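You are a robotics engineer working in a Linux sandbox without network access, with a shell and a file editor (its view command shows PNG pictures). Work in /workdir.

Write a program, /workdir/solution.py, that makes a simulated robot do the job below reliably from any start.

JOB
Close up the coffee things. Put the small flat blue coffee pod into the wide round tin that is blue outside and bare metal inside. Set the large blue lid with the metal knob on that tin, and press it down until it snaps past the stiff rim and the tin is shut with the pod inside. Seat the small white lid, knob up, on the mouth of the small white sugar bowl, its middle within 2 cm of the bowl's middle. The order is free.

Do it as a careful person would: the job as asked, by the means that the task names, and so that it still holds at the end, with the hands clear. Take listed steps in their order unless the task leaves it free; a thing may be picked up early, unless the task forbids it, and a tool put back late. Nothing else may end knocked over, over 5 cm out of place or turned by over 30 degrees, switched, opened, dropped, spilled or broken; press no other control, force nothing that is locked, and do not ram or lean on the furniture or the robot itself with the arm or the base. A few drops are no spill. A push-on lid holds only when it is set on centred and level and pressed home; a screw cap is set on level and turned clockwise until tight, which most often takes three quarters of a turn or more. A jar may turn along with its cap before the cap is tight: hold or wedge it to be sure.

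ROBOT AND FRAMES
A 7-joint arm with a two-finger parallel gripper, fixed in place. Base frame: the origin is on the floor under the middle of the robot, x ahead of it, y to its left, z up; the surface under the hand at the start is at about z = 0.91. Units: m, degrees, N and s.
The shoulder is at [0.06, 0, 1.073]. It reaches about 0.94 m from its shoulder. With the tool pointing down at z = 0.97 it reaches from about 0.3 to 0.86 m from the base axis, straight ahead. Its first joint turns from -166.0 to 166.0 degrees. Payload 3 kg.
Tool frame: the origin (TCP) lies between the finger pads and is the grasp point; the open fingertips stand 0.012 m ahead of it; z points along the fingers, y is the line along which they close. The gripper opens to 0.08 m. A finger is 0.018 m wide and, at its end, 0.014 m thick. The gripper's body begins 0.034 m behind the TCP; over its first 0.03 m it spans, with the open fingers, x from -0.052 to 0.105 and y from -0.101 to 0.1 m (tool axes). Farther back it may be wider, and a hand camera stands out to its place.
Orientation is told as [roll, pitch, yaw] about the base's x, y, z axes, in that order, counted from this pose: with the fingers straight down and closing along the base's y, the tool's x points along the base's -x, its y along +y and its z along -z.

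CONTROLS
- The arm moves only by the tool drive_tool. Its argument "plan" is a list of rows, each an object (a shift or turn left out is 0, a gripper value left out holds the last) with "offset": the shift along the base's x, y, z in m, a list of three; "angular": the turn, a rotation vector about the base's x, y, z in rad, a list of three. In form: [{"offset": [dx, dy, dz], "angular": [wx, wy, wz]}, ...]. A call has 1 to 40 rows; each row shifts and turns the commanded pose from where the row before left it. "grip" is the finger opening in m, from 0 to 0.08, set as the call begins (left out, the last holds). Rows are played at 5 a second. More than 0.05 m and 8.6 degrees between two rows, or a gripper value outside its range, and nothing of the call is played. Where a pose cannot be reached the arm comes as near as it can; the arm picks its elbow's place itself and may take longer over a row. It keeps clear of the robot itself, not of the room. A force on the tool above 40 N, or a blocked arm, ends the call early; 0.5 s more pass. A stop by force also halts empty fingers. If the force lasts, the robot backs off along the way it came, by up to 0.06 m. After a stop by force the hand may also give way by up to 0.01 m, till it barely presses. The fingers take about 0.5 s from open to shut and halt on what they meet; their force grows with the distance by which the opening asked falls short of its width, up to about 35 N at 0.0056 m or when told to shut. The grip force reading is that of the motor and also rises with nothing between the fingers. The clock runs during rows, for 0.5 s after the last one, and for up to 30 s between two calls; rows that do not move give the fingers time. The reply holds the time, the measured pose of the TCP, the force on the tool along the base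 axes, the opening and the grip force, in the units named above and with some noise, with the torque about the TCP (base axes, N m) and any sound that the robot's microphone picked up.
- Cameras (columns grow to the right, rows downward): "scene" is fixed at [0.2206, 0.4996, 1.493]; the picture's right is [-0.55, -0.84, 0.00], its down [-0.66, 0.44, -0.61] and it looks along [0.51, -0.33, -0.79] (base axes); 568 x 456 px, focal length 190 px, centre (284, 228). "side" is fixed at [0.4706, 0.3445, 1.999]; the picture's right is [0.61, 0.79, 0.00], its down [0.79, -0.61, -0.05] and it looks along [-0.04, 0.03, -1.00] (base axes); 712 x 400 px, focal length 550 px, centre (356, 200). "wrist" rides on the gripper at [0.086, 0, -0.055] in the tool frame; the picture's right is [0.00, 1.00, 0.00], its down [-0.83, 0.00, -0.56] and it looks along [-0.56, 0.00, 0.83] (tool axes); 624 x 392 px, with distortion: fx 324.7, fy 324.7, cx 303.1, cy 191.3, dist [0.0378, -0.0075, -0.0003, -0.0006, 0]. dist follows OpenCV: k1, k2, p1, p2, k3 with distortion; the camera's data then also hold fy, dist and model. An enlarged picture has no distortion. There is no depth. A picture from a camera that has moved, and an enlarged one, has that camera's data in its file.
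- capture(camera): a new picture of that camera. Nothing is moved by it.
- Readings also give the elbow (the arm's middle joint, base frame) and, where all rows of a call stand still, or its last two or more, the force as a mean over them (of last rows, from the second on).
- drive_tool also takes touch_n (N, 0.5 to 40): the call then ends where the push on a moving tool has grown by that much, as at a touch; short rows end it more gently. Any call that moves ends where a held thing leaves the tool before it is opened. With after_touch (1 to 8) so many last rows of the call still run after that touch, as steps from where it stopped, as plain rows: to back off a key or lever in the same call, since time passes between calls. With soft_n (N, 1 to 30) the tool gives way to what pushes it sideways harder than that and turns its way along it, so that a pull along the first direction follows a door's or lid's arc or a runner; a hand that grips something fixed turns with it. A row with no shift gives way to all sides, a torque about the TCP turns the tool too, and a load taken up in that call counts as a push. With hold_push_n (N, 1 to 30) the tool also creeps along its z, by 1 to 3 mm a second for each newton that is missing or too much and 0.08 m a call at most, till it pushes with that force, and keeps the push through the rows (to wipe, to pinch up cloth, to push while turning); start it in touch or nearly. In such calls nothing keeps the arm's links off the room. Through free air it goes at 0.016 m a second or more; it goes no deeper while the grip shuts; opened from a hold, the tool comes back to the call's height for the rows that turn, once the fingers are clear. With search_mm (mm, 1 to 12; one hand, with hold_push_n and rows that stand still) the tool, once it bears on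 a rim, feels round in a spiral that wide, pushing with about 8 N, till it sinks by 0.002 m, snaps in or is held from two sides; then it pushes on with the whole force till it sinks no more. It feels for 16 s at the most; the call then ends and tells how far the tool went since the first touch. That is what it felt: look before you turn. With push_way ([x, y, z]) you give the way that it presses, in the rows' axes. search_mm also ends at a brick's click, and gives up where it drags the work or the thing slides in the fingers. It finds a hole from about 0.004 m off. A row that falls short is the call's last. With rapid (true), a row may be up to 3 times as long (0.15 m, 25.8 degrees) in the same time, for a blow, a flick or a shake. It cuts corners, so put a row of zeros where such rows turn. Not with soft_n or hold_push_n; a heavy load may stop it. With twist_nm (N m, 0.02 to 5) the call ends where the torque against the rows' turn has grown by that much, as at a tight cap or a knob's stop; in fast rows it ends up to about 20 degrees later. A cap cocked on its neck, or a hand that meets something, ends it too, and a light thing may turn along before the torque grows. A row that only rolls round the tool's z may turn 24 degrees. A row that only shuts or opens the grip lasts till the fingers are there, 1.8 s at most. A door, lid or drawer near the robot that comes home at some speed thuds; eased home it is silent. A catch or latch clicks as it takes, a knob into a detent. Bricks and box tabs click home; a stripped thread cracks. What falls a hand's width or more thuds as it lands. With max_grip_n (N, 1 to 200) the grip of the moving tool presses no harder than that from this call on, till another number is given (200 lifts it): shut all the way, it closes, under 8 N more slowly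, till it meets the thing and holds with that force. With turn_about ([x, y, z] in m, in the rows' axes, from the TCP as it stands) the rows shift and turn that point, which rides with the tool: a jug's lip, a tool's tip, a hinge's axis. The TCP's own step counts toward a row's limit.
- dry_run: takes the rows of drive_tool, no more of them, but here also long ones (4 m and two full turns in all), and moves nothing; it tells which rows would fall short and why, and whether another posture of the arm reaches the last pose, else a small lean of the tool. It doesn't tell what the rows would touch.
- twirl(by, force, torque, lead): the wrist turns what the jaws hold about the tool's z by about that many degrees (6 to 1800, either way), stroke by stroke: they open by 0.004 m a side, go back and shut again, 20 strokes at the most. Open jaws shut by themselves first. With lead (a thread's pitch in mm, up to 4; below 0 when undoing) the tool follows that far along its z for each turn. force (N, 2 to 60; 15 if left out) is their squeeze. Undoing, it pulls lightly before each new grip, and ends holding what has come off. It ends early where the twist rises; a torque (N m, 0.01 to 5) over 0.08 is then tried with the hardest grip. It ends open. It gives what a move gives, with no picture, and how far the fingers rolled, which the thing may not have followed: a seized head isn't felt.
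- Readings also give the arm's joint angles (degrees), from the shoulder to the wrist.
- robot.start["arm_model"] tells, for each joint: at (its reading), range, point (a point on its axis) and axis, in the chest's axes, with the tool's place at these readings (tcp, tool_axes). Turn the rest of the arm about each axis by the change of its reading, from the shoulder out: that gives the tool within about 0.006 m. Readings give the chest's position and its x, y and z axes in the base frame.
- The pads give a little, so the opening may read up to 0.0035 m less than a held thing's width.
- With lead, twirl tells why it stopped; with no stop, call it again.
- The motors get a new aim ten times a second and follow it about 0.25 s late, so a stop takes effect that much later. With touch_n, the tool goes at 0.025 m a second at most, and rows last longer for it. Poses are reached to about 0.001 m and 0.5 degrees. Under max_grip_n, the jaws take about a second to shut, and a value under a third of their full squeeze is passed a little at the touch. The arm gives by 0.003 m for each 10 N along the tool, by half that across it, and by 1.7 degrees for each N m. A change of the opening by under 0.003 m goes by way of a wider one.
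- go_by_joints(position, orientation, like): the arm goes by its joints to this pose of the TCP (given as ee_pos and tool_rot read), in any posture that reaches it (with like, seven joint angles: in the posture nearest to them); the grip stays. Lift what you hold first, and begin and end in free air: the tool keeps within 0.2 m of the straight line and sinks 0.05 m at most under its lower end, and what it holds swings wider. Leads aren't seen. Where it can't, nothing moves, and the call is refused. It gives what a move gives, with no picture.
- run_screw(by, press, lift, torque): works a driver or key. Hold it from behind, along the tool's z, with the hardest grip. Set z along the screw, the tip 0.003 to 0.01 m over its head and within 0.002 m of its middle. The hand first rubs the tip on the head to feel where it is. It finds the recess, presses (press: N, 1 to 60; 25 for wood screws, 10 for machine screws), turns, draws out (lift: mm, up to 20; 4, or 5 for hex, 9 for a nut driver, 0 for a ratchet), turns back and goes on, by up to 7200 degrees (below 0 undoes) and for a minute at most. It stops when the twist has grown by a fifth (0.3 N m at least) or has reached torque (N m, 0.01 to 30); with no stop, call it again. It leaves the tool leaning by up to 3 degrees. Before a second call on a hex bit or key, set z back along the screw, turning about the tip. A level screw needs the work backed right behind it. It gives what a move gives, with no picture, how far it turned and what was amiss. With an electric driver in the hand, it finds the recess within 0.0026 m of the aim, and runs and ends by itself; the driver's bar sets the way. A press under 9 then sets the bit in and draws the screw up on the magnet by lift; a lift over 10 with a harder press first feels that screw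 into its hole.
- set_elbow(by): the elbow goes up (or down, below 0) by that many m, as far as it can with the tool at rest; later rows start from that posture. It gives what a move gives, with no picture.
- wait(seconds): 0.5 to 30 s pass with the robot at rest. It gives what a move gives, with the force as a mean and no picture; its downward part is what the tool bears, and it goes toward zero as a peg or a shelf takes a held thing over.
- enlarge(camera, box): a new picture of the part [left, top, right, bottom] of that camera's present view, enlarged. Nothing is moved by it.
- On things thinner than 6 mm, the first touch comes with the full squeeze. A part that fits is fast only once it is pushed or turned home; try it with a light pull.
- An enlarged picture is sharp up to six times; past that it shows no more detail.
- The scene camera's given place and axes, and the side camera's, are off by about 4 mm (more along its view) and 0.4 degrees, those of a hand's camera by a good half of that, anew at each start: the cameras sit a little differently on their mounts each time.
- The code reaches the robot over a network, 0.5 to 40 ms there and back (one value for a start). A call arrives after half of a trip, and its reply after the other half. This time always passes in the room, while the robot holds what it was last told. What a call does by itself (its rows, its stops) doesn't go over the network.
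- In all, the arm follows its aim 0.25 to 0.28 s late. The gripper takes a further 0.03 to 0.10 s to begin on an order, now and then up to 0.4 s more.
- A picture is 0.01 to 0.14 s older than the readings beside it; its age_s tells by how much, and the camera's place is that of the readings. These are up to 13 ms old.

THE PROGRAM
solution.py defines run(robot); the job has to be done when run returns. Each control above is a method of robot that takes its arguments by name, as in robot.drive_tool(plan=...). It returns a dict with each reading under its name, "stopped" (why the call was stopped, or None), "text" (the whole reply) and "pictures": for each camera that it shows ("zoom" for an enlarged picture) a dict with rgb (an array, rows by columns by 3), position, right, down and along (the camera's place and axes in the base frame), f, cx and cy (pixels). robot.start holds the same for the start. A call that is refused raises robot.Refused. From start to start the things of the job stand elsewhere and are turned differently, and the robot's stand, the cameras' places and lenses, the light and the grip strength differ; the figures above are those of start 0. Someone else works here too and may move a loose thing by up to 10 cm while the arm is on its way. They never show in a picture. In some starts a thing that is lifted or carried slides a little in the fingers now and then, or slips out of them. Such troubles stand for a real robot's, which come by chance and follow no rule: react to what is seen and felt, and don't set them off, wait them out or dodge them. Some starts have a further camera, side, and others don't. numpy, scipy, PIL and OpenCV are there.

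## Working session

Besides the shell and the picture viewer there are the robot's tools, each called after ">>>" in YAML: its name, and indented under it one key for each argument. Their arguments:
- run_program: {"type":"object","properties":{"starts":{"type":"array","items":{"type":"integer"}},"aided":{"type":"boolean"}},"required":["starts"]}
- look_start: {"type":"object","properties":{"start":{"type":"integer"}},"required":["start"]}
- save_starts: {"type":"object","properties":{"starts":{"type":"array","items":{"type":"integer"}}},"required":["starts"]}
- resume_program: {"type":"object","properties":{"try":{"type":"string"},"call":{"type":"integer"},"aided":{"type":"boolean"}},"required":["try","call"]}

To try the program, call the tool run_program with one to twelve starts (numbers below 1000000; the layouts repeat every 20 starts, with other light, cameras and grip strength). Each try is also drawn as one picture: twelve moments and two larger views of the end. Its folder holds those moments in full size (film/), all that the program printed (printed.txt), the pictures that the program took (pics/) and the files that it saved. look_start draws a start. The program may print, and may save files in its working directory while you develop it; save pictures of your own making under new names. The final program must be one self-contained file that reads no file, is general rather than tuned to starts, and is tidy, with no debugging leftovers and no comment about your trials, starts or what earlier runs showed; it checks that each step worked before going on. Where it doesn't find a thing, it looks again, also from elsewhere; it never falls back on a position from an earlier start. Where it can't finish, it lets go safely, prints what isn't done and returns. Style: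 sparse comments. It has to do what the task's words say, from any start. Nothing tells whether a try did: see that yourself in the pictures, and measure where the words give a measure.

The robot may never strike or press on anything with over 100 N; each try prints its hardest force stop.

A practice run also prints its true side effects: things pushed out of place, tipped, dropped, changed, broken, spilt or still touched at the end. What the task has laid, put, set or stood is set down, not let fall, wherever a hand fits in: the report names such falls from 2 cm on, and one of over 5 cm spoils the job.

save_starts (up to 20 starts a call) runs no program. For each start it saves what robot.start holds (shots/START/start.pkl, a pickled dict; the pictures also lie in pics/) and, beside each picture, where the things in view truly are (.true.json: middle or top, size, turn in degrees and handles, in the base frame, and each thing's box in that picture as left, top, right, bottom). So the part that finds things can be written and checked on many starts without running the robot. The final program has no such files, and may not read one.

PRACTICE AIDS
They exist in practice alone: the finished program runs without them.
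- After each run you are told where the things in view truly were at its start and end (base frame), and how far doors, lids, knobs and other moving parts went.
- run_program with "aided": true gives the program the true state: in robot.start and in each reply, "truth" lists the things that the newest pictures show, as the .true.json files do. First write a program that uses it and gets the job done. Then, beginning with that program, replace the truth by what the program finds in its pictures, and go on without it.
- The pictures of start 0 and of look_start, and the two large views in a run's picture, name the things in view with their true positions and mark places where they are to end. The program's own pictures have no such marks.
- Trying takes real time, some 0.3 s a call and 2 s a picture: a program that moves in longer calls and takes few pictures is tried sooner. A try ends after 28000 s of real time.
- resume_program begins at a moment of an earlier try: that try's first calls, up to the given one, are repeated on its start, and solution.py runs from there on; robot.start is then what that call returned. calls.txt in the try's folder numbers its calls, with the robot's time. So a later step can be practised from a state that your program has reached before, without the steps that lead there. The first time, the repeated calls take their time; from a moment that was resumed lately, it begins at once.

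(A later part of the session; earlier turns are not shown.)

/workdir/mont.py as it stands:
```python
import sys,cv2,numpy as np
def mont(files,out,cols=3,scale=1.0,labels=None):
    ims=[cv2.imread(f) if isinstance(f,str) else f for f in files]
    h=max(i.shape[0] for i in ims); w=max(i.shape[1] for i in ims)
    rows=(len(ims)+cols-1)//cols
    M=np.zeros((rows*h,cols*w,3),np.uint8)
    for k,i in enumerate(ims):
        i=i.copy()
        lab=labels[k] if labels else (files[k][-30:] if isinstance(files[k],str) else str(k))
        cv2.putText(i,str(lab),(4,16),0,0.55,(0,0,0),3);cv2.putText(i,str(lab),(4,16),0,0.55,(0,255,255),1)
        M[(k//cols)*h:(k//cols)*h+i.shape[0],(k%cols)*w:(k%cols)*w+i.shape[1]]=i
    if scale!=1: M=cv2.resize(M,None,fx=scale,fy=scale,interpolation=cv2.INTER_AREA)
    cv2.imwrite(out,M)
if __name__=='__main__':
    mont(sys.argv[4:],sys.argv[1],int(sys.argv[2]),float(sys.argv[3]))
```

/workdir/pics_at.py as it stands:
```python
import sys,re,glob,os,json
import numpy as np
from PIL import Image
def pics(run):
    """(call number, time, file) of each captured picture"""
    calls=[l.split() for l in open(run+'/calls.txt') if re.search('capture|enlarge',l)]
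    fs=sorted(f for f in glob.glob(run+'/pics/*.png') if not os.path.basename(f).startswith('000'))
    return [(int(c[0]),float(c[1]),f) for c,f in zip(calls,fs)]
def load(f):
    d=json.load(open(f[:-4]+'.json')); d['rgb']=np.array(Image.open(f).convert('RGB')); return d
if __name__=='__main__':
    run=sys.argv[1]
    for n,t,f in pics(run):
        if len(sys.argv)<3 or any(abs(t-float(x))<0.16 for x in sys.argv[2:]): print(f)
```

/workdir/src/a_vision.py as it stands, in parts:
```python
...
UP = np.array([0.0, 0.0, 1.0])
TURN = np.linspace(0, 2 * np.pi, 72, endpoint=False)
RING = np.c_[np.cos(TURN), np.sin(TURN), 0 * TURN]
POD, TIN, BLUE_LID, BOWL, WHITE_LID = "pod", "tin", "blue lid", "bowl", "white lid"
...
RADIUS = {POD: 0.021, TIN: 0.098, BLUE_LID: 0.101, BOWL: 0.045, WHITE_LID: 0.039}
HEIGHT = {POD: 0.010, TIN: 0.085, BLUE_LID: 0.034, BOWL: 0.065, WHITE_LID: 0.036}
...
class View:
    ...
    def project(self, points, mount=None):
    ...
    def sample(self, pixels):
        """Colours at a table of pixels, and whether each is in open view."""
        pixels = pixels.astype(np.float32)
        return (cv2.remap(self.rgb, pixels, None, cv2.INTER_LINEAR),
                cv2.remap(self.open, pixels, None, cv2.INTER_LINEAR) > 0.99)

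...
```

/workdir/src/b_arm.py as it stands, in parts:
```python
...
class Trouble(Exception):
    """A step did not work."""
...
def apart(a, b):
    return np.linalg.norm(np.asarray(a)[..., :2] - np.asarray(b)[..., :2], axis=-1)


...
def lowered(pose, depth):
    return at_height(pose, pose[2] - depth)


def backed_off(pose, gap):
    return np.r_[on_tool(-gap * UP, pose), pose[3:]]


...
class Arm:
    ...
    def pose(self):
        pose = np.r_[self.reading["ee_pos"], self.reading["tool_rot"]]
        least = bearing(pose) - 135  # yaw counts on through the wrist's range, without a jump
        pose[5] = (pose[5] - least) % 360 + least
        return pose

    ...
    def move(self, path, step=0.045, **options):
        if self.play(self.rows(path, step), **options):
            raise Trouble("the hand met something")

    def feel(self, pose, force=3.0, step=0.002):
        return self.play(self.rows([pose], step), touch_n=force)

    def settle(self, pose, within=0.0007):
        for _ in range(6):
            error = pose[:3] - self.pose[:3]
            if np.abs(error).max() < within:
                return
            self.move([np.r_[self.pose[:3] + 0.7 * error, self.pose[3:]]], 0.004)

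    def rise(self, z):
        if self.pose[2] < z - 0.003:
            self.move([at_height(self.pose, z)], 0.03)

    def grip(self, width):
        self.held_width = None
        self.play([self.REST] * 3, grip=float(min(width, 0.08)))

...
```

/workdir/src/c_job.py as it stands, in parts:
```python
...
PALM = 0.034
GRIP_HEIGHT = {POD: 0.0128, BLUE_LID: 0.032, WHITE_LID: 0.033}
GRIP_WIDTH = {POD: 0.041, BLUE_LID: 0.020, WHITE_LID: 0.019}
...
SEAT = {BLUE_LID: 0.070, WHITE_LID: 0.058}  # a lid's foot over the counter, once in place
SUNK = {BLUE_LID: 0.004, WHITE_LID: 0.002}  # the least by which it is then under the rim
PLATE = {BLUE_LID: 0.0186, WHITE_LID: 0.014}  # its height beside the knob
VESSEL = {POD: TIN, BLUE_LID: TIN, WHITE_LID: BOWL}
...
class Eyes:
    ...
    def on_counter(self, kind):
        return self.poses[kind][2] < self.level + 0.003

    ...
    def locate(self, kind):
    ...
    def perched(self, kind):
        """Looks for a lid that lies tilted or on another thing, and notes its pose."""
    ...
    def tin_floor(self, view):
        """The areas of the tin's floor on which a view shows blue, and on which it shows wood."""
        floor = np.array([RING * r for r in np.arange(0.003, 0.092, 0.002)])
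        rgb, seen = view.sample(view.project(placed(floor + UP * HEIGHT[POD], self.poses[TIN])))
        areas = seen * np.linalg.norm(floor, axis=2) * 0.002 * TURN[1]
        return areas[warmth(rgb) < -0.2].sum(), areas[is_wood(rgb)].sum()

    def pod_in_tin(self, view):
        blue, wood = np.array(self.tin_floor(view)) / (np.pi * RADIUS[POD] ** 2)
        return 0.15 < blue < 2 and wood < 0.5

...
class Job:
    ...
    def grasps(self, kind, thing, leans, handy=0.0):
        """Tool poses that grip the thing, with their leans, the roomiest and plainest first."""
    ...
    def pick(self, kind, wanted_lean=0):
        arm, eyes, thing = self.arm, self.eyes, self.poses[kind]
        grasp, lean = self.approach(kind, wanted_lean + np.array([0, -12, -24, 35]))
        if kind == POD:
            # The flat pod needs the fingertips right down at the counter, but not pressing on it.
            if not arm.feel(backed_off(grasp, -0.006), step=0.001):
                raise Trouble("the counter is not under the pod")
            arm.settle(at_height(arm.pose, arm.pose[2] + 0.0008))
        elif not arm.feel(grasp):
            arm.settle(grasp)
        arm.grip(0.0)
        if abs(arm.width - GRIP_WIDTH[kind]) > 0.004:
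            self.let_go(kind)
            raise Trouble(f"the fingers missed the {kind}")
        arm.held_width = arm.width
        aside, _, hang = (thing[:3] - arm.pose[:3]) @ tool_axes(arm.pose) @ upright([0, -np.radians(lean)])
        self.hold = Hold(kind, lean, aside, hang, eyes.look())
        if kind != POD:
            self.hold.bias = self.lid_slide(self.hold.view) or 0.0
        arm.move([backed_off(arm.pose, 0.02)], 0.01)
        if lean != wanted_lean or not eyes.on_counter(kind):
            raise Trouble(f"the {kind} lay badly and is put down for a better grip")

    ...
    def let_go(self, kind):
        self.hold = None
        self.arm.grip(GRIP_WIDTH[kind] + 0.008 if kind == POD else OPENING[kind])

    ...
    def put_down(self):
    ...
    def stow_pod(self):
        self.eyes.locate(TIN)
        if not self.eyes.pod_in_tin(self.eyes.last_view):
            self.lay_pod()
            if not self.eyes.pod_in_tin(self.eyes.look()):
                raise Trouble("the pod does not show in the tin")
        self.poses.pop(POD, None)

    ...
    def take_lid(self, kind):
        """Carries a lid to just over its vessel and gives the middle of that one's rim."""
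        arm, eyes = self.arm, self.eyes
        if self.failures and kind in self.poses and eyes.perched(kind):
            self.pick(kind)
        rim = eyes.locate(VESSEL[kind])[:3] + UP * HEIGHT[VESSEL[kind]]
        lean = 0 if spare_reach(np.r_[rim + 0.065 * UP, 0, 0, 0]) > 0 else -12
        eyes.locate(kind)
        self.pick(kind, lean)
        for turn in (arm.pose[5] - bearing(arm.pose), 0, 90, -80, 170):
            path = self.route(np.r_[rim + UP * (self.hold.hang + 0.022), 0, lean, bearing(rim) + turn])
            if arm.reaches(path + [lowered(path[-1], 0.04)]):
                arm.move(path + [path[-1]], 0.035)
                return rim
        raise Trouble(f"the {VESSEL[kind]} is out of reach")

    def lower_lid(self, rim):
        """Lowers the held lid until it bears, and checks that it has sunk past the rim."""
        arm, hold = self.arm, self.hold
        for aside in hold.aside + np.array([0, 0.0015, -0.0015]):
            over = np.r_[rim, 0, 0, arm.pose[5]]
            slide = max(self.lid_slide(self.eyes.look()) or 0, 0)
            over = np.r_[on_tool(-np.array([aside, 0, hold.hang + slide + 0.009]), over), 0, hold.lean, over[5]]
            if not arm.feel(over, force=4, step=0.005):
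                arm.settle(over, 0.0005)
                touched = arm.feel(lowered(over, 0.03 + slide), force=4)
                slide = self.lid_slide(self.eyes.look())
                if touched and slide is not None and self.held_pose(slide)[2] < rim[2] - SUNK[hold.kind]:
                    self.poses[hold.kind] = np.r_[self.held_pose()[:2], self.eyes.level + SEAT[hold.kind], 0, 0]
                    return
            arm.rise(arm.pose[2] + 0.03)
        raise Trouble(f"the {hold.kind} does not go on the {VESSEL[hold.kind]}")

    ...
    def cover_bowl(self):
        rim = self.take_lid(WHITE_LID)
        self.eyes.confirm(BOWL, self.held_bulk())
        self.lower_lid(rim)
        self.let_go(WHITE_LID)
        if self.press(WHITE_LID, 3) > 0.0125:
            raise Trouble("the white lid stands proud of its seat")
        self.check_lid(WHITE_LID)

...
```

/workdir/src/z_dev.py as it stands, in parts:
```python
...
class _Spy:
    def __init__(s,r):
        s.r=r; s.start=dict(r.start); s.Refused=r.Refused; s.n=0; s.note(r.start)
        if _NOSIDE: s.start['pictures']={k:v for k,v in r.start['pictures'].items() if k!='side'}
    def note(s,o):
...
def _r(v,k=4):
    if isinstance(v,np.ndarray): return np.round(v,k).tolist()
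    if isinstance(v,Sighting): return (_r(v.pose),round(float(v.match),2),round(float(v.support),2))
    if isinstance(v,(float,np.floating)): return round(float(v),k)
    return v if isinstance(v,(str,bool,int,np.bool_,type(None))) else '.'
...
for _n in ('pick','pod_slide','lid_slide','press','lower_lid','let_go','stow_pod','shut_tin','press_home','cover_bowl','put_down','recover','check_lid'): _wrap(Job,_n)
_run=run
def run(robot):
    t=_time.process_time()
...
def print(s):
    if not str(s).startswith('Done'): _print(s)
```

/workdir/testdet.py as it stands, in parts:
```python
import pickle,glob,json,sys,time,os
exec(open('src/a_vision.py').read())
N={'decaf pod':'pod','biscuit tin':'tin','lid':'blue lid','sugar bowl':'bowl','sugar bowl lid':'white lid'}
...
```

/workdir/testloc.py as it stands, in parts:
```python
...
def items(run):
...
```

>>> run_program:
  starts: [18,21,24,29,30,31,32,33]
  aided: true

```text
start 18: the program ran to its end; ended at 121 s after 127 calls; force stops 0; side effects: none; picture: runs/017_start18/film.png
truly, at the start (base frame, m): decaf pod middle [0.231, 0.531, 0.915], turned -50.0 degrees; biscuit tin middle [0.392, 0.621, 0.952], turned -160.0 degrees; sugar bowl lid middle [0.477, 0.271, 0.928], turned -43.0 degrees; sugar bowl middle [0.386, 0.168, 0.942], turned 158.0 degrees
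truly, at the end (base frame, m): decaf pod middle [0.354, 0.649, 0.919], turned -70.0 degrees; biscuit tin middle [0.392, 0.622, 0.952], turned -160.0 degrees; sugar bowl lid middle [0.385, 0.169, 0.986], turned -49.0 degrees; sugar bowl middle [0.386, 0.168, 0.942], turned 158.0 degrees; sponge middle [0.778, 0.226, 0.926]
truly, parts that move: tap spout turns from 0 (shut) to 60 (open) degrees: 0 at the start, 0 to 0 on the way, 0 at the end; spray bottle trigger turns from 0 (shut) to 20 (open) degrees: -0 at the start, -0 to -0 on the way, -0 at the end; tap lever turns from 0 (shut) to 40 (open) degrees: -0 at the start, -0 to -0 on the way, -0 at the end

start 21: the program ran to its end; ended at 128 s after 137 calls; force stops 0; side effects: none; picture: runs/017_start21/film.png
truly, at the start (base frame, m): decaf pod middle [0.255, 0.347, 0.915], turned 109.0 degrees; biscuit tin middle [0.461, 0.535, 0.952], turned -149.0 degrees; sugar bowl lid middle [0.452, 0.094, 0.928], turned 31.0 degrees; sugar bowl middle [0.375, 0.228, 0.942], turned 13.0 degrees; tap spout middle [0.218, 0.945, 1.182], turned to 0.0 degrees (shut 0.0, open 60.0)
truly, at the end (base frame, m): decaf pod middle [0.424, 0.571, 0.919], turned 54.0 degrees; biscuit tin middle [0.462, 0.537, 0.952], turned -149.0 degrees; sugar bowl lid middle [0.374, 0.228, 0.986], turned 50.0 degrees; sugar bowl middle [0.375, 0.228, 0.942], turned 13.0 degrees; lid middle [0.462, 0.537, 0.998], turned -112.0 degrees; sponge middle [0.813, 0.191, 0.926]
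truly, parts that move: tap spout turns from 0 (shut) to 60 (open) degrees: 0 at the start, 0 to 0 on the way, 0 at the end; tap lever turns from 0 (shut) to 40 (open) degrees: -0 at the start, -0 to -0 on the way, -0 at the end

start 24: the program ran to its end; ended at 137 s after 144 calls; force stops 0; side effects: none; picture: runs/017_start24/film.png
truly, at the start (base frame, m): decaf pod middle [0.192, 0.328, 0.915], turned 46.0 degrees; biscuit tin middle [0.332, 0.577, 0.952], turned 131.0 degrees; sugar bowl lid middle [0.514, 0.162, 0.928], turned -65.0 degrees; sugar bowl middle [0.356, 0.331, 0.942], turned -18.0 degrees
truly, at the end (base frame, m): decaf pod middle [0.29, 0.602, 0.919], turned 35.0 degrees; biscuit tin middle [0.332, 0.577, 0.952], turned 131.0 degrees; sugar bowl lid middle [0.357, 0.33, 0.986], turned -41.0 degrees; sugar bowl middle [0.356, 0.331, 0.942], turned -18.0 degrees; lid middle [0.332, 0.576, 0.997], turned -106.0 degrees
truly, parts that move: tap spout turns from 0 (shut) to 60 (open) degrees: 0 at the start, 0 to 0 on the way, 0 at the end; tap lever turns from 0 (shut) to 40 (open) degrees: -0 at the start, -0 to -0 on the way, -0 at the end
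Setback: the white lid is not where it should be

start 29: the program ran to its end; ended at 148 s after 156 calls; force stops 0; side effects: none; picture: runs/017_start29/film.png
truly, at the start (base frame, m): decaf pod middle [0.286, 0.33, 0.915], turned 134.0 degrees; biscuit tin middle [0.336, 0.524, 0.952], turned -119.0 degrees; sugar bowl lid middle [0.389, 0.151, 0.928], turned 4.0 degrees; sugar bowl middle [0.141, 0.381, 0.942], turned -126.0 degrees; tap spout middle [0.147, 0.945, 1.182], turned to 0.0 degrees (shut 0.0, open 60.0)
truly, at the end (base frame, m): decaf pod middle [0.296, 0.553, 0.919], turned 62.0 degrees; biscuit tin middle [0.335, 0.524, 0.952], turned -119.0 degrees; sugar bowl lid middle [0.14, 0.382, 0.986], turned 53.0 degrees; sugar bowl middle [0.141, 0.381, 0.942], turned -126.0 degrees; lid middle [0.335, 0.524, 0.998], turned -109.0 degrees
truly, parts that move: tap spout turns from 0 (shut) to 60 (open) degrees: 0 at the start, 0 to 0 on the way, 0 at the end; tap lever turns from 0 (shut) to 40 (open) degrees: -0 at the start, -0 to -0 on the way, -0 at the end
Setback: it slipped out of the fingers

start 30: the program ran to its end; ended at 128 s after 132 calls; force stops 0; side effects: none; picture: runs/017_start30/film.png
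truly, at the start (base frame, m): decaf pod middle [0.207, 0.496, 0.915], turned 47.0 degrees; biscuit tin middle [0.439, 0.595, 0.952], turned -130.0 degrees; sugar bowl lid middle [0.373, 0.12, 0.928], turned 138.0 degrees; sugar bowl middle [0.245, 0.245, 0.942], turned -46.0 degrees
truly, at the end (base frame, m): decaf pod middle [0.398, 0.627, 0.919], turned 12.0 degrees; biscuit tin middle [0.439, 0.595, 0.952], turned -130.0 degrees; sugar bowl lid middle [0.244, 0.246, 0.986], turned 165.0 degrees; sugar bowl middle [0.245, 0.245, 0.942], turned -45.0 degrees; lid middle [0.439, 0.595, 0.997], turned -117.0 degrees
truly, parts that move: tap lever turns from 0 (shut) to 40 (open) degrees: -0 at the start, -0 to -0 on the way, -0 at the end; tap spout turns from 0 (shut) to 60 (open) degrees: 0 at the start, 0 to 0 on the way, 0 at the end

start 31: the program ran to its end; ended at 166 s after 180 calls; force stops 0; side effects: none; picture: runs/017_start31/film.png
truly, at the start (base frame, m): decaf pod middle [0.171, 0.471, 0.915], turned -9.0 degrees; biscuit tin middle [0.437, 0.578, 0.952], turned -160.0 degrees; sugar bowl lid middle [0.43, 0.171, 0.928], turned 158.0 degrees; sugar bowl middle [0.31, 0.377, 0.942], turned -152.0 degrees
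truly, at the end (base frame, m): decaf pod middle [0.402, 0.608, 0.919], turned -68.0 degrees; biscuit tin middle [0.437, 0.579, 0.952], turned -160.0 degrees; sugar bowl lid middle [0.31, 0.378, 0.986], turned -174.0 degrees; sugar bowl middle [0.31, 0.377, 0.942], turned -152.0 degrees; lid middle [0.437, 0.579, 0.998], turned -117.0 degrees
truly, parts that move: tap lever turns from 0 (shut) to 40 (open) degrees: -0 at the start, -0 to -0 on the way, -0 at the end
Setback: it slipped out of the fingers

start 32: the program ran to its end; ended at 103 s after 107 calls; force stops 0; side effects: none; picture: runs/017_start32/film.png
truly, at the start (base frame, m): decaf pod middle [0.425, 0.392, 0.915], turned -17.0 degrees; biscuit tin middle [0.424, 0.674, 0.952], turned 31.0 degrees; sugar bowl lid middle [0.44, 0.202, 0.928], turned -117.0 degrees; sugar bowl middle [0.304, 0.304, 0.942], turned 4.0 degrees
truly, at the end (base frame, m): decaf pod middle [0.425, 0.392, 0.915], turned -17.0 degrees; biscuit tin middle [0.423, 0.674, 0.952], turned 31.0 degrees; sugar bowl lid middle [0.304, 0.305, 0.986], turned -98.0 degrees; sugar bowl middle [0.304, 0.304, 0.942], turned 4.0 degrees; lid middle [0.423, 0.674, 0.997], turned -106.0 degrees
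truly, parts that move: tap spout turns from 0 (shut) to 60 (open) degrees: 0 at the start, 0 to 0 on the way, 0 at the end; tap lever turns from 0 (shut) to 40 (open) degrees: -0 at the start, -0 to -0 on the way, -0 at the end

start 33: the program ran to its end; ended at 138 s after 148 calls; force stops 0; side effects: none; picture: runs/017_start33/film.png
truly, at the start (base frame, m): decaf pod middle [0.247, 0.346, 0.915], turned 161.0 degrees; biscuit tin middle [0.426, 0.612, 0.952], turned -43.0 degrees; sugar bowl lid middle [0.394, 0.322, 0.928], turned 17.0 degrees; sugar bowl middle [0.172, 0.431, 0.942], turned -103.0 degrees; lid middle [0.607, 0.296, 0.927], turned -135.0 degrees
truly, at the end (base frame, m): decaf pod middle [0.384, 0.641, 0.919], turned 71.0 degrees; biscuit tin middle [0.425, 0.613, 0.952], turned -43.0 degrees; sugar bowl lid middle [0.172, 0.431, 0.986], turned 53.0 degrees; sugar bowl middle [0.172, 0.431, 0.942], turned -103.0 degrees; lid middle [0.425, 0.613, 0.998], turned -106.0 degrees
truly, parts that move: tap spout turns from 0 (shut) to 60 (open) degrees: 0 at the start, 0 to 0 on the way, 0 at the end; tap lever turns from 0 (shut) to 40 (open) degrees: -0 at the start, -0 to -0 on the way, -0 at the end; spray bottle trigger turns from 0 (shut) to 20 (open) degrees: -0 at the start, -0 to -0 on the way, -0 at the end
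Setback: the white lid is not where it should be
```

```bash
cd /workdir && grep -E "tin_floor" runs/017_start32/log.txt | cut -c1-100; T=$(grep -E "tin_floor" runs/017_start32/log.txt | sed 's/\* t\([0-9.]*\).*/\1/'); python3 mont.py /tmp/m.png 1 1 $(python3 pics_at.py runs/017_start32 $T); cat > stats.py <<'EOF'
import glob,re,sys,numpy as np
from collections import defaultdict
D=defaultdict(list)
for g in sys.argv[1:]:
  for f in sorted(glob.glob(f'/workdir/runs/{g}/log.txt')):
    L=[l for l in open(f) if l.startswith('*')]
    for i,l in enumerate(L):
        if m:=re.search(r"press\['(.*)'\] -> ([-\d.e]+)",l): D['press '+m[1]].append(round(float(m[2])*1e3,1))
        if m:=re.search(r"tin_floor.*\[\s*([\d.]+)\s+([\d.]+)",l):
            k='before' if 'locate' in L[i-1] else 'over' if 'confirm_tin' in L[i+1] else 'after'
            D[k+' blue'].append(float(m[1])); D['wood'].append(float(m[2]))
        if m:=re.search(r"lid_slide\[\] -> (\S+) (\w+ lid) err\[.*,([-\d.]+)\]",l): D['slide err '+m[2]].append(float(m[3]))
        if 'lid_slide[] -> None' in l: print(f,l.strip())
for k,v in D.items():
    v=sorted(v); print(k,len(v),v[:4],'..',v[len(v)//2],'..',v[-4:])
EOF
python3 stats.py '01[3-7]*'; grep -h -B2 "TROUBLE it slipped" runs/017*/log.txt | cut -c1-180
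```

```text
* t34.1 tin_floor[] -> . [8.74 0.  ]
/workdir/runs/017_start31/log.txt * t108.3 lid_slide[] -> None
/workdir/runs/017_start31/log.txt * t109.3 lid_slide[] -> None
/workdir/runs/017_start31/log.txt * t114.6 lid_slide[] -> None
before blue 34 [0.0, 0.0, 0.0, 0.0] .. 0.0 .. [0.0, 0.0, 0.0, 8.74]
wood 86 [0.0, 0.0, 0.0, 0.0] .. 0.0 .. [0.0, 0.0, 0.0, 0.0]
over blue 26 [0.0, 0.0, 0.0, 0.0] .. 0.0 .. [0.0, 0.0, 0.0, 0.0]
after blue 26 [6.17, 6.23, 6.6, 6.98] .. 9.34 .. [10.81, 11.28, 11.58, 11.76]
slide err blue lid 29 [-3.8, -2.6, -2.1, -1.9] .. 0.2 .. [1.1, 1.2, 1.4, 3.1]
press blue lid 8 [-0.4, -0.4, 0.3, 0.5] .. 0.7 .. [0.7, 1.0, 1.2, 1.5]
slide err white lid 24 [-4.3, -3.6, -2.8, -2.7] .. -1.0 .. [0.6, 1.0, 1.4, 1.7]
press white lid 8 [1.2, 1.4, 1.5, 1.6] .. 1.7 .. [1.7, 2.0, 2.2, 2.7]
* t79.0 pick['blue lid'] -> None 
  80 drive n18  t81.5 [0.5355,0.4549,1.0518] [0.5,-0.1,41.4] F2.3 g0.0 J[49,20,-6,94,3,66,1] {'stopped in row 10': 'the held thing left the tool; the commanded pose is now the meas
* t81.5 shut_tin[] TROUBLE it slipped out of the fingers
--
* t77.5 pick['blue lid'] -> None 
  82 drive n15  t80.2 [0.5041,0.4914,1.0492] [0.2,-0.1,44.0] F0.2 g0.0 J[51,21,-4,94,2,66,3] {'stopped in row 11': 'the held thing left the tool; the commanded pose is now the meas
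* t80.2 shut_tin[] TROUBLE it slipped out of the fingers
```

View /tmp/m.png

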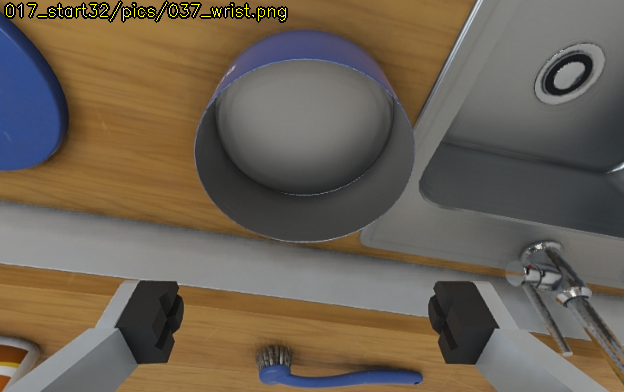

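```bash
cd /workdir && sed -n '/t80.2 shut_tin/,/t125/p' runs/017_start31/log.txt | grep -E "^\*|stopped" | cut -c1-150 | head -20; python3 mont.py /tmp/m.png 2 0.8 $(python3 pics_at.py runs/017_start31 $(grep lid_slide runs/017_start31/log.txt | sed -n 2,5p | sed 's/\* t\([0-9.]*\).*/\1/'))
```

```text
* t80.2 shut_tin[] TROUBLE it slipped out of the fingers
* t80.2 recover[] -> None 
* t81.5 perched['blue lid'] -> False [0.5041,0.4914,0.9095,0.0,0.0]err[-58.9,73.4,-0.5] tilt 0.0/0
* t83.1 locate['tin'] -> [0.4374,0.5772,0.9095,0.0,0.0] err[0.4,-0.8,0.0] tilt 0.0/0
* t86.4 locate['blue lid'] -> [0.5635,0.417,0.9095,0.0,0.0] err[0.5,-1.0,-0.5] tilt 0.0/0
* t89.2 confirm['blue lid'] -> None 
* t96.3 confirm['blue lid'] -> None 
* t99.7 lid_slide[] -> 0.0005 blue lid err[0.1,-1.0,-1.0] tilt 0.3/0
* t100.8 pick['blue lid'] -> None 
* t104.0 lid_slide[] -> 0.0001 blue lid err[0.8,-4.0,3.1] tilt 0.3/1
  117 drive n15 {'touch_n': 4} t108.3 [0.4365,0.579,1.0236] [-0.1,-0.2,103.2] F0.8 g0.02 J[49,28,10,87,-5,65,-44] {'stopped in row 9': "the force on t
* t108.3 lid_slide[] -> None 
* t109.3 lid_slide[] -> None 
  124 drive n16 {'touch_n': 4} t114.6 [0.4381,0.5776,1.023] [0.3,-0.3,103.1] F-0.3 g0.02 J[48,28,10,87,-5,66,-44] {'stopped in row 10': "the force on 
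* t114.6 lid_slide[] -> None 
* t115.6 lid_slide[] -> 0.0061 blue lid err[0.7,-3.3,-3.8] tilt 0.4/5
  133 drive n18 {'touch_n': 4} t123.1 [0.4379,0.5749,1.0173] [-0.1,-0.2,103.2] F-0.1 g0.0199 J[48,28,10,89,-5,64,-44] {'stopped in row 14': "the force
* t123.1 lid_slide[] -> 0.0026 blue lid err[0.9,-3.8,0.5] tilt 0.2/0
* t123.1 lower_lid[] -> None 
  135 drive n5 {'touch_n': 15} t124.6 [0.4375,0.5745,1.016] [-0.5,-0.4,103.1] F0.7 g0.0199 J[48,27,10,89,-5,63,-43] {'heard': 'snap','stopped in row 4
```

View /tmp/m.png

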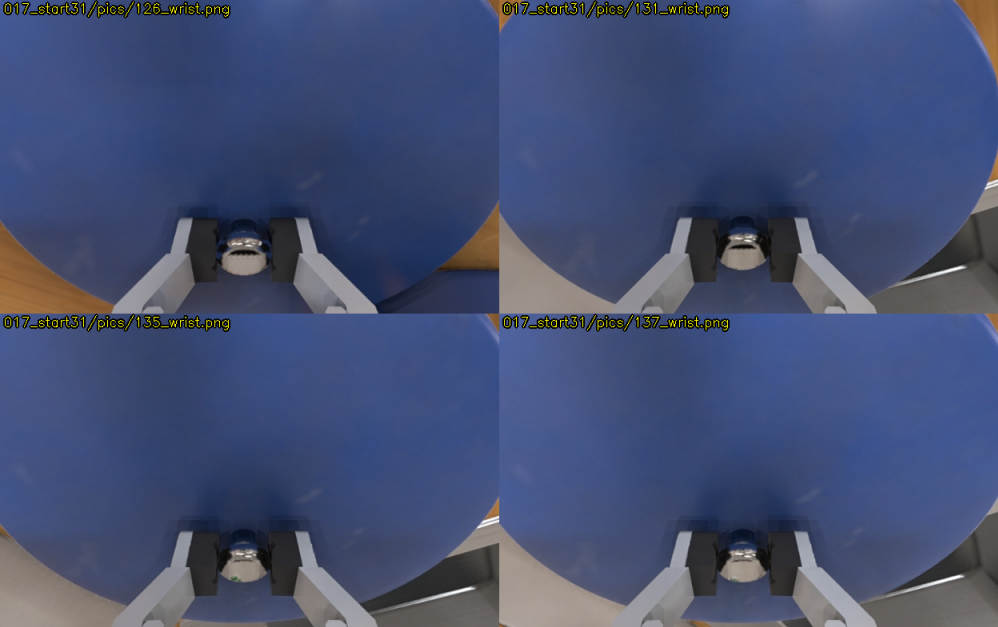

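```bash
cd /workdir && cat > ed.py <<'EOF'
class F:
    def __init__(s,p): s.p='/workdir/src/'+p; s.c=open(s.p).read()
    def rep(s,a,b):
        assert s.c.count(a)==1,(a,s.c.count(a)); s.c=s.c.replace(a,b); open(s.p,'w').write(s.c)
    def sub(s,a,b,new):
        i=s.c.index(a); j=s.c.index(b,i); s.c=s.c[:i]+new+s.c[j:]; open(s.p,'w').write(s.c)
A,B,C,Z=F('a_vision.py'),F('b_arm.py'),F('c_job.py'),F('z_dev.py')
EOF
python3 - <<'EOF'
from ed import *
C.sub("        floor = np.array([RING * r for r in np.arange(0.003","        return areas[",'''        floor = np.array([RING * r for r in np.arange(0.003, 0.092, 0.002)])
        middle = self.poses[TIN][:3] + UP * HEIGHT[POD]
        rgb, seen = view.sample(view.project(middle + floor))
        eye = view.origin - middle
        at_mouth = floor + (eye - floor) * (HEIGHT[TIN] - HEIGHT[POD]) / eye[2]
        areas = seen * (apart(at_mouth, UP) < 0.092) * apart(floor, UP) * 0.002 * TURN[1]
''')
C.rep("        if not self.eyes.pod_in_tin(self.eyes.last_view):","        if not (self.failures and self.eyes.pod_in_tin(self.eyes.last_view)):")
C.rep("[0, 0.0015, -0.0015]","[0, 0.003, -0.003]")
C.rep("WHITE_LID: 0.014}","WHITE_LID: 0.0157}")
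C.rep("> 0.0125:","> 0.0022:")
C.rep("WHITE_LID: 0.033}","WHITE_LID: 0.0315}")
C.rep("        if self.failures and kind in self.poses and eyes.perched(kind):","        if self.failures and kind in self.poses and (not eyes.on_counter(kind) or eyes.perched(kind)):")
C.rep('''            self.let_go(kind)
            raise Trouble(f"the fingers missed''','''            self.poses[kind] = np.r_[thing[:2], eyes.level, 0, 0]
            self.let_go(kind)
            raise Trouble(f"the fingers missed''')
Z.rep("_run=run\n",'''_once=set()
def _first(k):
    if k in _once: return False
    _once.add(k); return True
if 'lean' in _OPT:
    _sr=spare_reach
    def spare_reach(p): return -1 if abs(p[5])+abs(p[4])+abs(p[3])==0 else _sr(p)
if 'cock' in _OPT or 'drop' in _OPT:
    _ll=Job.lower_lid
    def _l2(self,rim):
        k=self.hold.kind
        if not _first(k): return _ll(self,rim)
        rs=np.random.RandomState(int(rim[0]*1e6)%99991)
        if 'cock' in _OPT:
            a=rs.uniform(0,6.28); d=rs.uniform(0.0035,0.007)*np.array([np.cos(a),np.sin(a),0])
        else:
            d=self.poses[k][:3]-rim; d[2]=0; d*=rs.uniform(0.2,1.3 if k==BLUE_LID else 0.7)*RADIUS[k]/np.linalg.norm(d)
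        _L.append(f'* MISHAP {k} {_r(d)}')
        p=np.r_[rim+d+UP*(self.hold.hang+0.008),self.arm.pose[3:]]; self.arm.move([p],0.02); self.arm.settle(p)
        if 'cock' in _OPT:
            self.arm.feel(lowered(p,0.03),4); self.poses[k]=np.r_[rim[:2],self.eyes.level+SEAT[k],0,0]
        else:
            self.arm.grip(0.08); raise Trouble('dev mishap')
    Job.lower_lid=_l2
if 'near' in _OPT:
    _pk0=Job.pick
    def _p2(self,k,*a):
        _pk0(self,k,*a)
        if k!=BLUE_LID and _first(k):
            t=self.poses[TIN]; d=self.arm.pose[:2]-t[:2]; d/=np.linalg.norm(d)
            gap=np.random.RandomState(int(t[0]*1e6)%99991).uniform(0.008,0.03)
            place=np.r_[t[:2]+d*(RADIUS[TIN]+RADIUS[k]+gap),t[2],0,0]; _L.append(f'* MISHAP {k} gap {gap:.3f}')
            self.put_down(); self.arm.rise(self.eyes.clear); self.eyes.locate(k); _pk0(self,k,35)
            self.free_places=lambda: (p for p,_ in self.grasps(k,place,[35]))
            self.put_down(); del self.free_places
            self.arm.move([backed_off(self.arm.pose,0.06)]); raise Trouble('dev mishap')
    Job.pick=_p2
_run=run
''')
Z.rep("if _NOSIDE:","if 'noside' in _OPT:")
EOF
cat > build.sh <<'EOF'
#!/bin/bash
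# build.sh final | dev [options: noside,lean,cock,drop,near]
cd /workdir; cat src/a_vision.py src/b_arm.py src/c_job.py > solution.py
if [ "$1" != final ]; then printf "\n_OPT = '%s'\n" "$2" >> solution.py; cat src/z_dev.py >> solution.py; fi
python3 -c "import solution"
EOF
./build.sh dev cock,noside
```

```text
(no output)
```

>>> run_program:
  starts: [32,36,37,38]
  aided: true

```text
start 32: the program ran to its end; ended at 249 s after 230 calls; force stops 0; side effects: none; picture: runs/018_start32/film.png
truly, at the start (base frame, m): decaf pod middle [0.425, 0.392, 0.915], turned -17.0 degrees; biscuit tin middle [0.424, 0.674, 0.952], turned 31.0 degrees; sugar bowl lid middle [0.44, 0.202, 0.928], turned -117.0 degrees; sugar bowl middle [0.304, 0.304, 0.942], turned 4.0 degrees
truly, at the end (base frame, m): decaf pod middle [0.382, 0.702, 0.919], turned -65.0 degrees; biscuit tin middle [0.424, 0.674, 0.952], turned 31.0 degrees; sugar bowl lid middle [0.304, 0.305, 0.986], turned 24.0 degrees; sugar bowl middle [0.304, 0.304, 0.942], turned 4.0 degrees; lid middle [0.424, 0.674, 0.997], turned -108.0 degrees
truly, parts that move: tap spout turns from 0 (shut) to 60 (open) degrees: 0 at the start, 0 to 0 on the way, 0 at the end; tap lever turns from 0 (shut) to 40 (open) degrees: -0 at the start, -0 to -0 on the way, -0 at the end
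Setback: the blue lid has not snapped shut
Setback: the blue lid lay badly and is put down for a better grip
Setback: the white lid stands proud of its seat
Setback: the white lid lay badly and is put down for a better grip

start 36: the program ran to its end; ended at 182 s after 169 calls; force stops 0; side effects: none; picture: runs/018_start36/film.png
truly, at the start (base frame, m): decaf pod middle [0.348, 0.427, 0.915], turned 42.0 degrees; biscuit tin middle [0.453, 0.642, 0.952], turned 152.0 degrees; sugar bowl lid middle [0.462, 0.209, 0.928], turned 61.0 degrees; sugar bowl middle [0.329, 0.312, 0.942], turned -28.0 degrees; lid middle [0.658, 0.347, 0.927], turned -135.0 degrees
truly, at the end (base frame, m): decaf pod middle [0.413, 0.673, 0.919], turned -145.0 degrees; biscuit tin middle [0.451, 0.644, 0.952], turned 152.0 degrees; sugar bowl lid middle [0.329, 0.312, 0.986], turned -167.0 degrees; sugar bowl middle [0.329, 0.312, 0.942], turned -28.0 degrees; lid middle [0.451, 0.644, 0.999], turned -108.0 degrees
truly, parts that move: tap spout turns from 0 (shut) to 60 (open) degrees: 0 at the start, 0 to 0 on the way, 0 at the end; tap lever turns from 0 (shut) to 40 (open) degrees: -0 at the start, -0 to -0 on the way, -0 at the end
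Setback: the white lid stands proud of its seat
Setback: the white lid lay badly and is put down for a better grip

start 37: the program ran to its end; ended at 260 s after 241 calls; force stops 0; side effects: none; picture: runs/018_start37/film.png
truly, at the start (base frame, m): decaf pod middle [0.118, 0.459, 0.915], turned -71.0 degrees; biscuit tin middle [0.418, 0.652, 0.952], turned 69.0 degrees; sugar bowl lid middle [0.353, 0.224, 0.928], turned -148.0 degrees; sugar bowl middle [0.3, 0.383, 0.942], turned 44.0 degrees
truly, at the end (base frame, m): decaf pod middle [0.377, 0.684, 0.919], turned -112.0 degrees; biscuit tin middle [0.419, 0.653, 0.952], turned 69.0 degrees; sugar bowl lid middle [0.301, 0.384, 0.986], turned 150.0 degrees; sugar bowl middle [0.3, 0.383, 0.942], turned 44.0 degrees; lid middle [0.419, 0.653, 0.997], turned -99.0 degrees
truly, parts that move: tap spout turns from 0 (shut) to 60 (open) degrees: 0 at the start, 0 to 0 on the way, 0 at the end; spray bottle trigger turns from 0 (shut) to 20 (open) degrees: -0 at the start, -0 to -0 on the way, -0 at the end; tap lever turns from 0 (shut) to 40 (open) degrees: -0 at the start, -0 to -0 on the way, -0 at the end
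Setback: the blue lid has not snapped shut
Setback: the blue lid lay badly and is put down for a better grip
Setback: the white lid stands proud of its seat
Setback: the white lid lay badly and is put down for a better grip

start 38: the program ran to its end; ended at 239 s after 242 calls; force stops 0; side effects: none; picture: runs/018_start38/film.png
truly, at the start (base frame, m): decaf pod middle [0.231, 0.531, 0.915], turned -50.0 degrees; biscuit tin middle [0.392, 0.621, 0.952], turned -160.0 degrees; sugar bowl lid middle [0.477, 0.271, 0.928], turned -43.0 degrees; sugar bowl middle [0.386, 0.168, 0.942], turned 158.0 degrees
truly, at the end (base frame, m): decaf pod middle [0.351, 0.65, 0.919], turned -66.0 degrees; biscuit tin middle [0.391, 0.622, 0.952], turned -160.0 degrees; sugar bowl lid middle [0.385, 0.172, 0.986], turned -51.0 degrees; sugar bowl middle [0.386, 0.172, 0.942], turned 158.0 degrees; sponge middle [0.778, 0.226, 0.926]; lid middle [0.391, 0.622, 0.998], turned -112.0 degrees
truly, parts that move: tap spout turns from 0 (shut) to 60 (open) degrees: 0 at the start, 0 to 0 on the way, 0 at the end; spray bottle trigger turns from 0 (shut) to 20 (open) degrees: -0 at the start, -0 to -0 on the way, -0 at the end; tap lever turns from 0 (shut) to 40 (open) degrees: -0 at the start, -0 to -0 on the way, -0 at the end
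Setback: the blue lid has not snapped shut
Setback: the blue lid lay badly and is put down for a better grip
Setback: it slipped out of the fingers
Freeing the hand: stopped in row 3: the held thing left the tool; the commanded pose is now the measured one
Setback: the white lid stands proud of its seat
Setback: the white lid lay badly and is put down for a better grip
```

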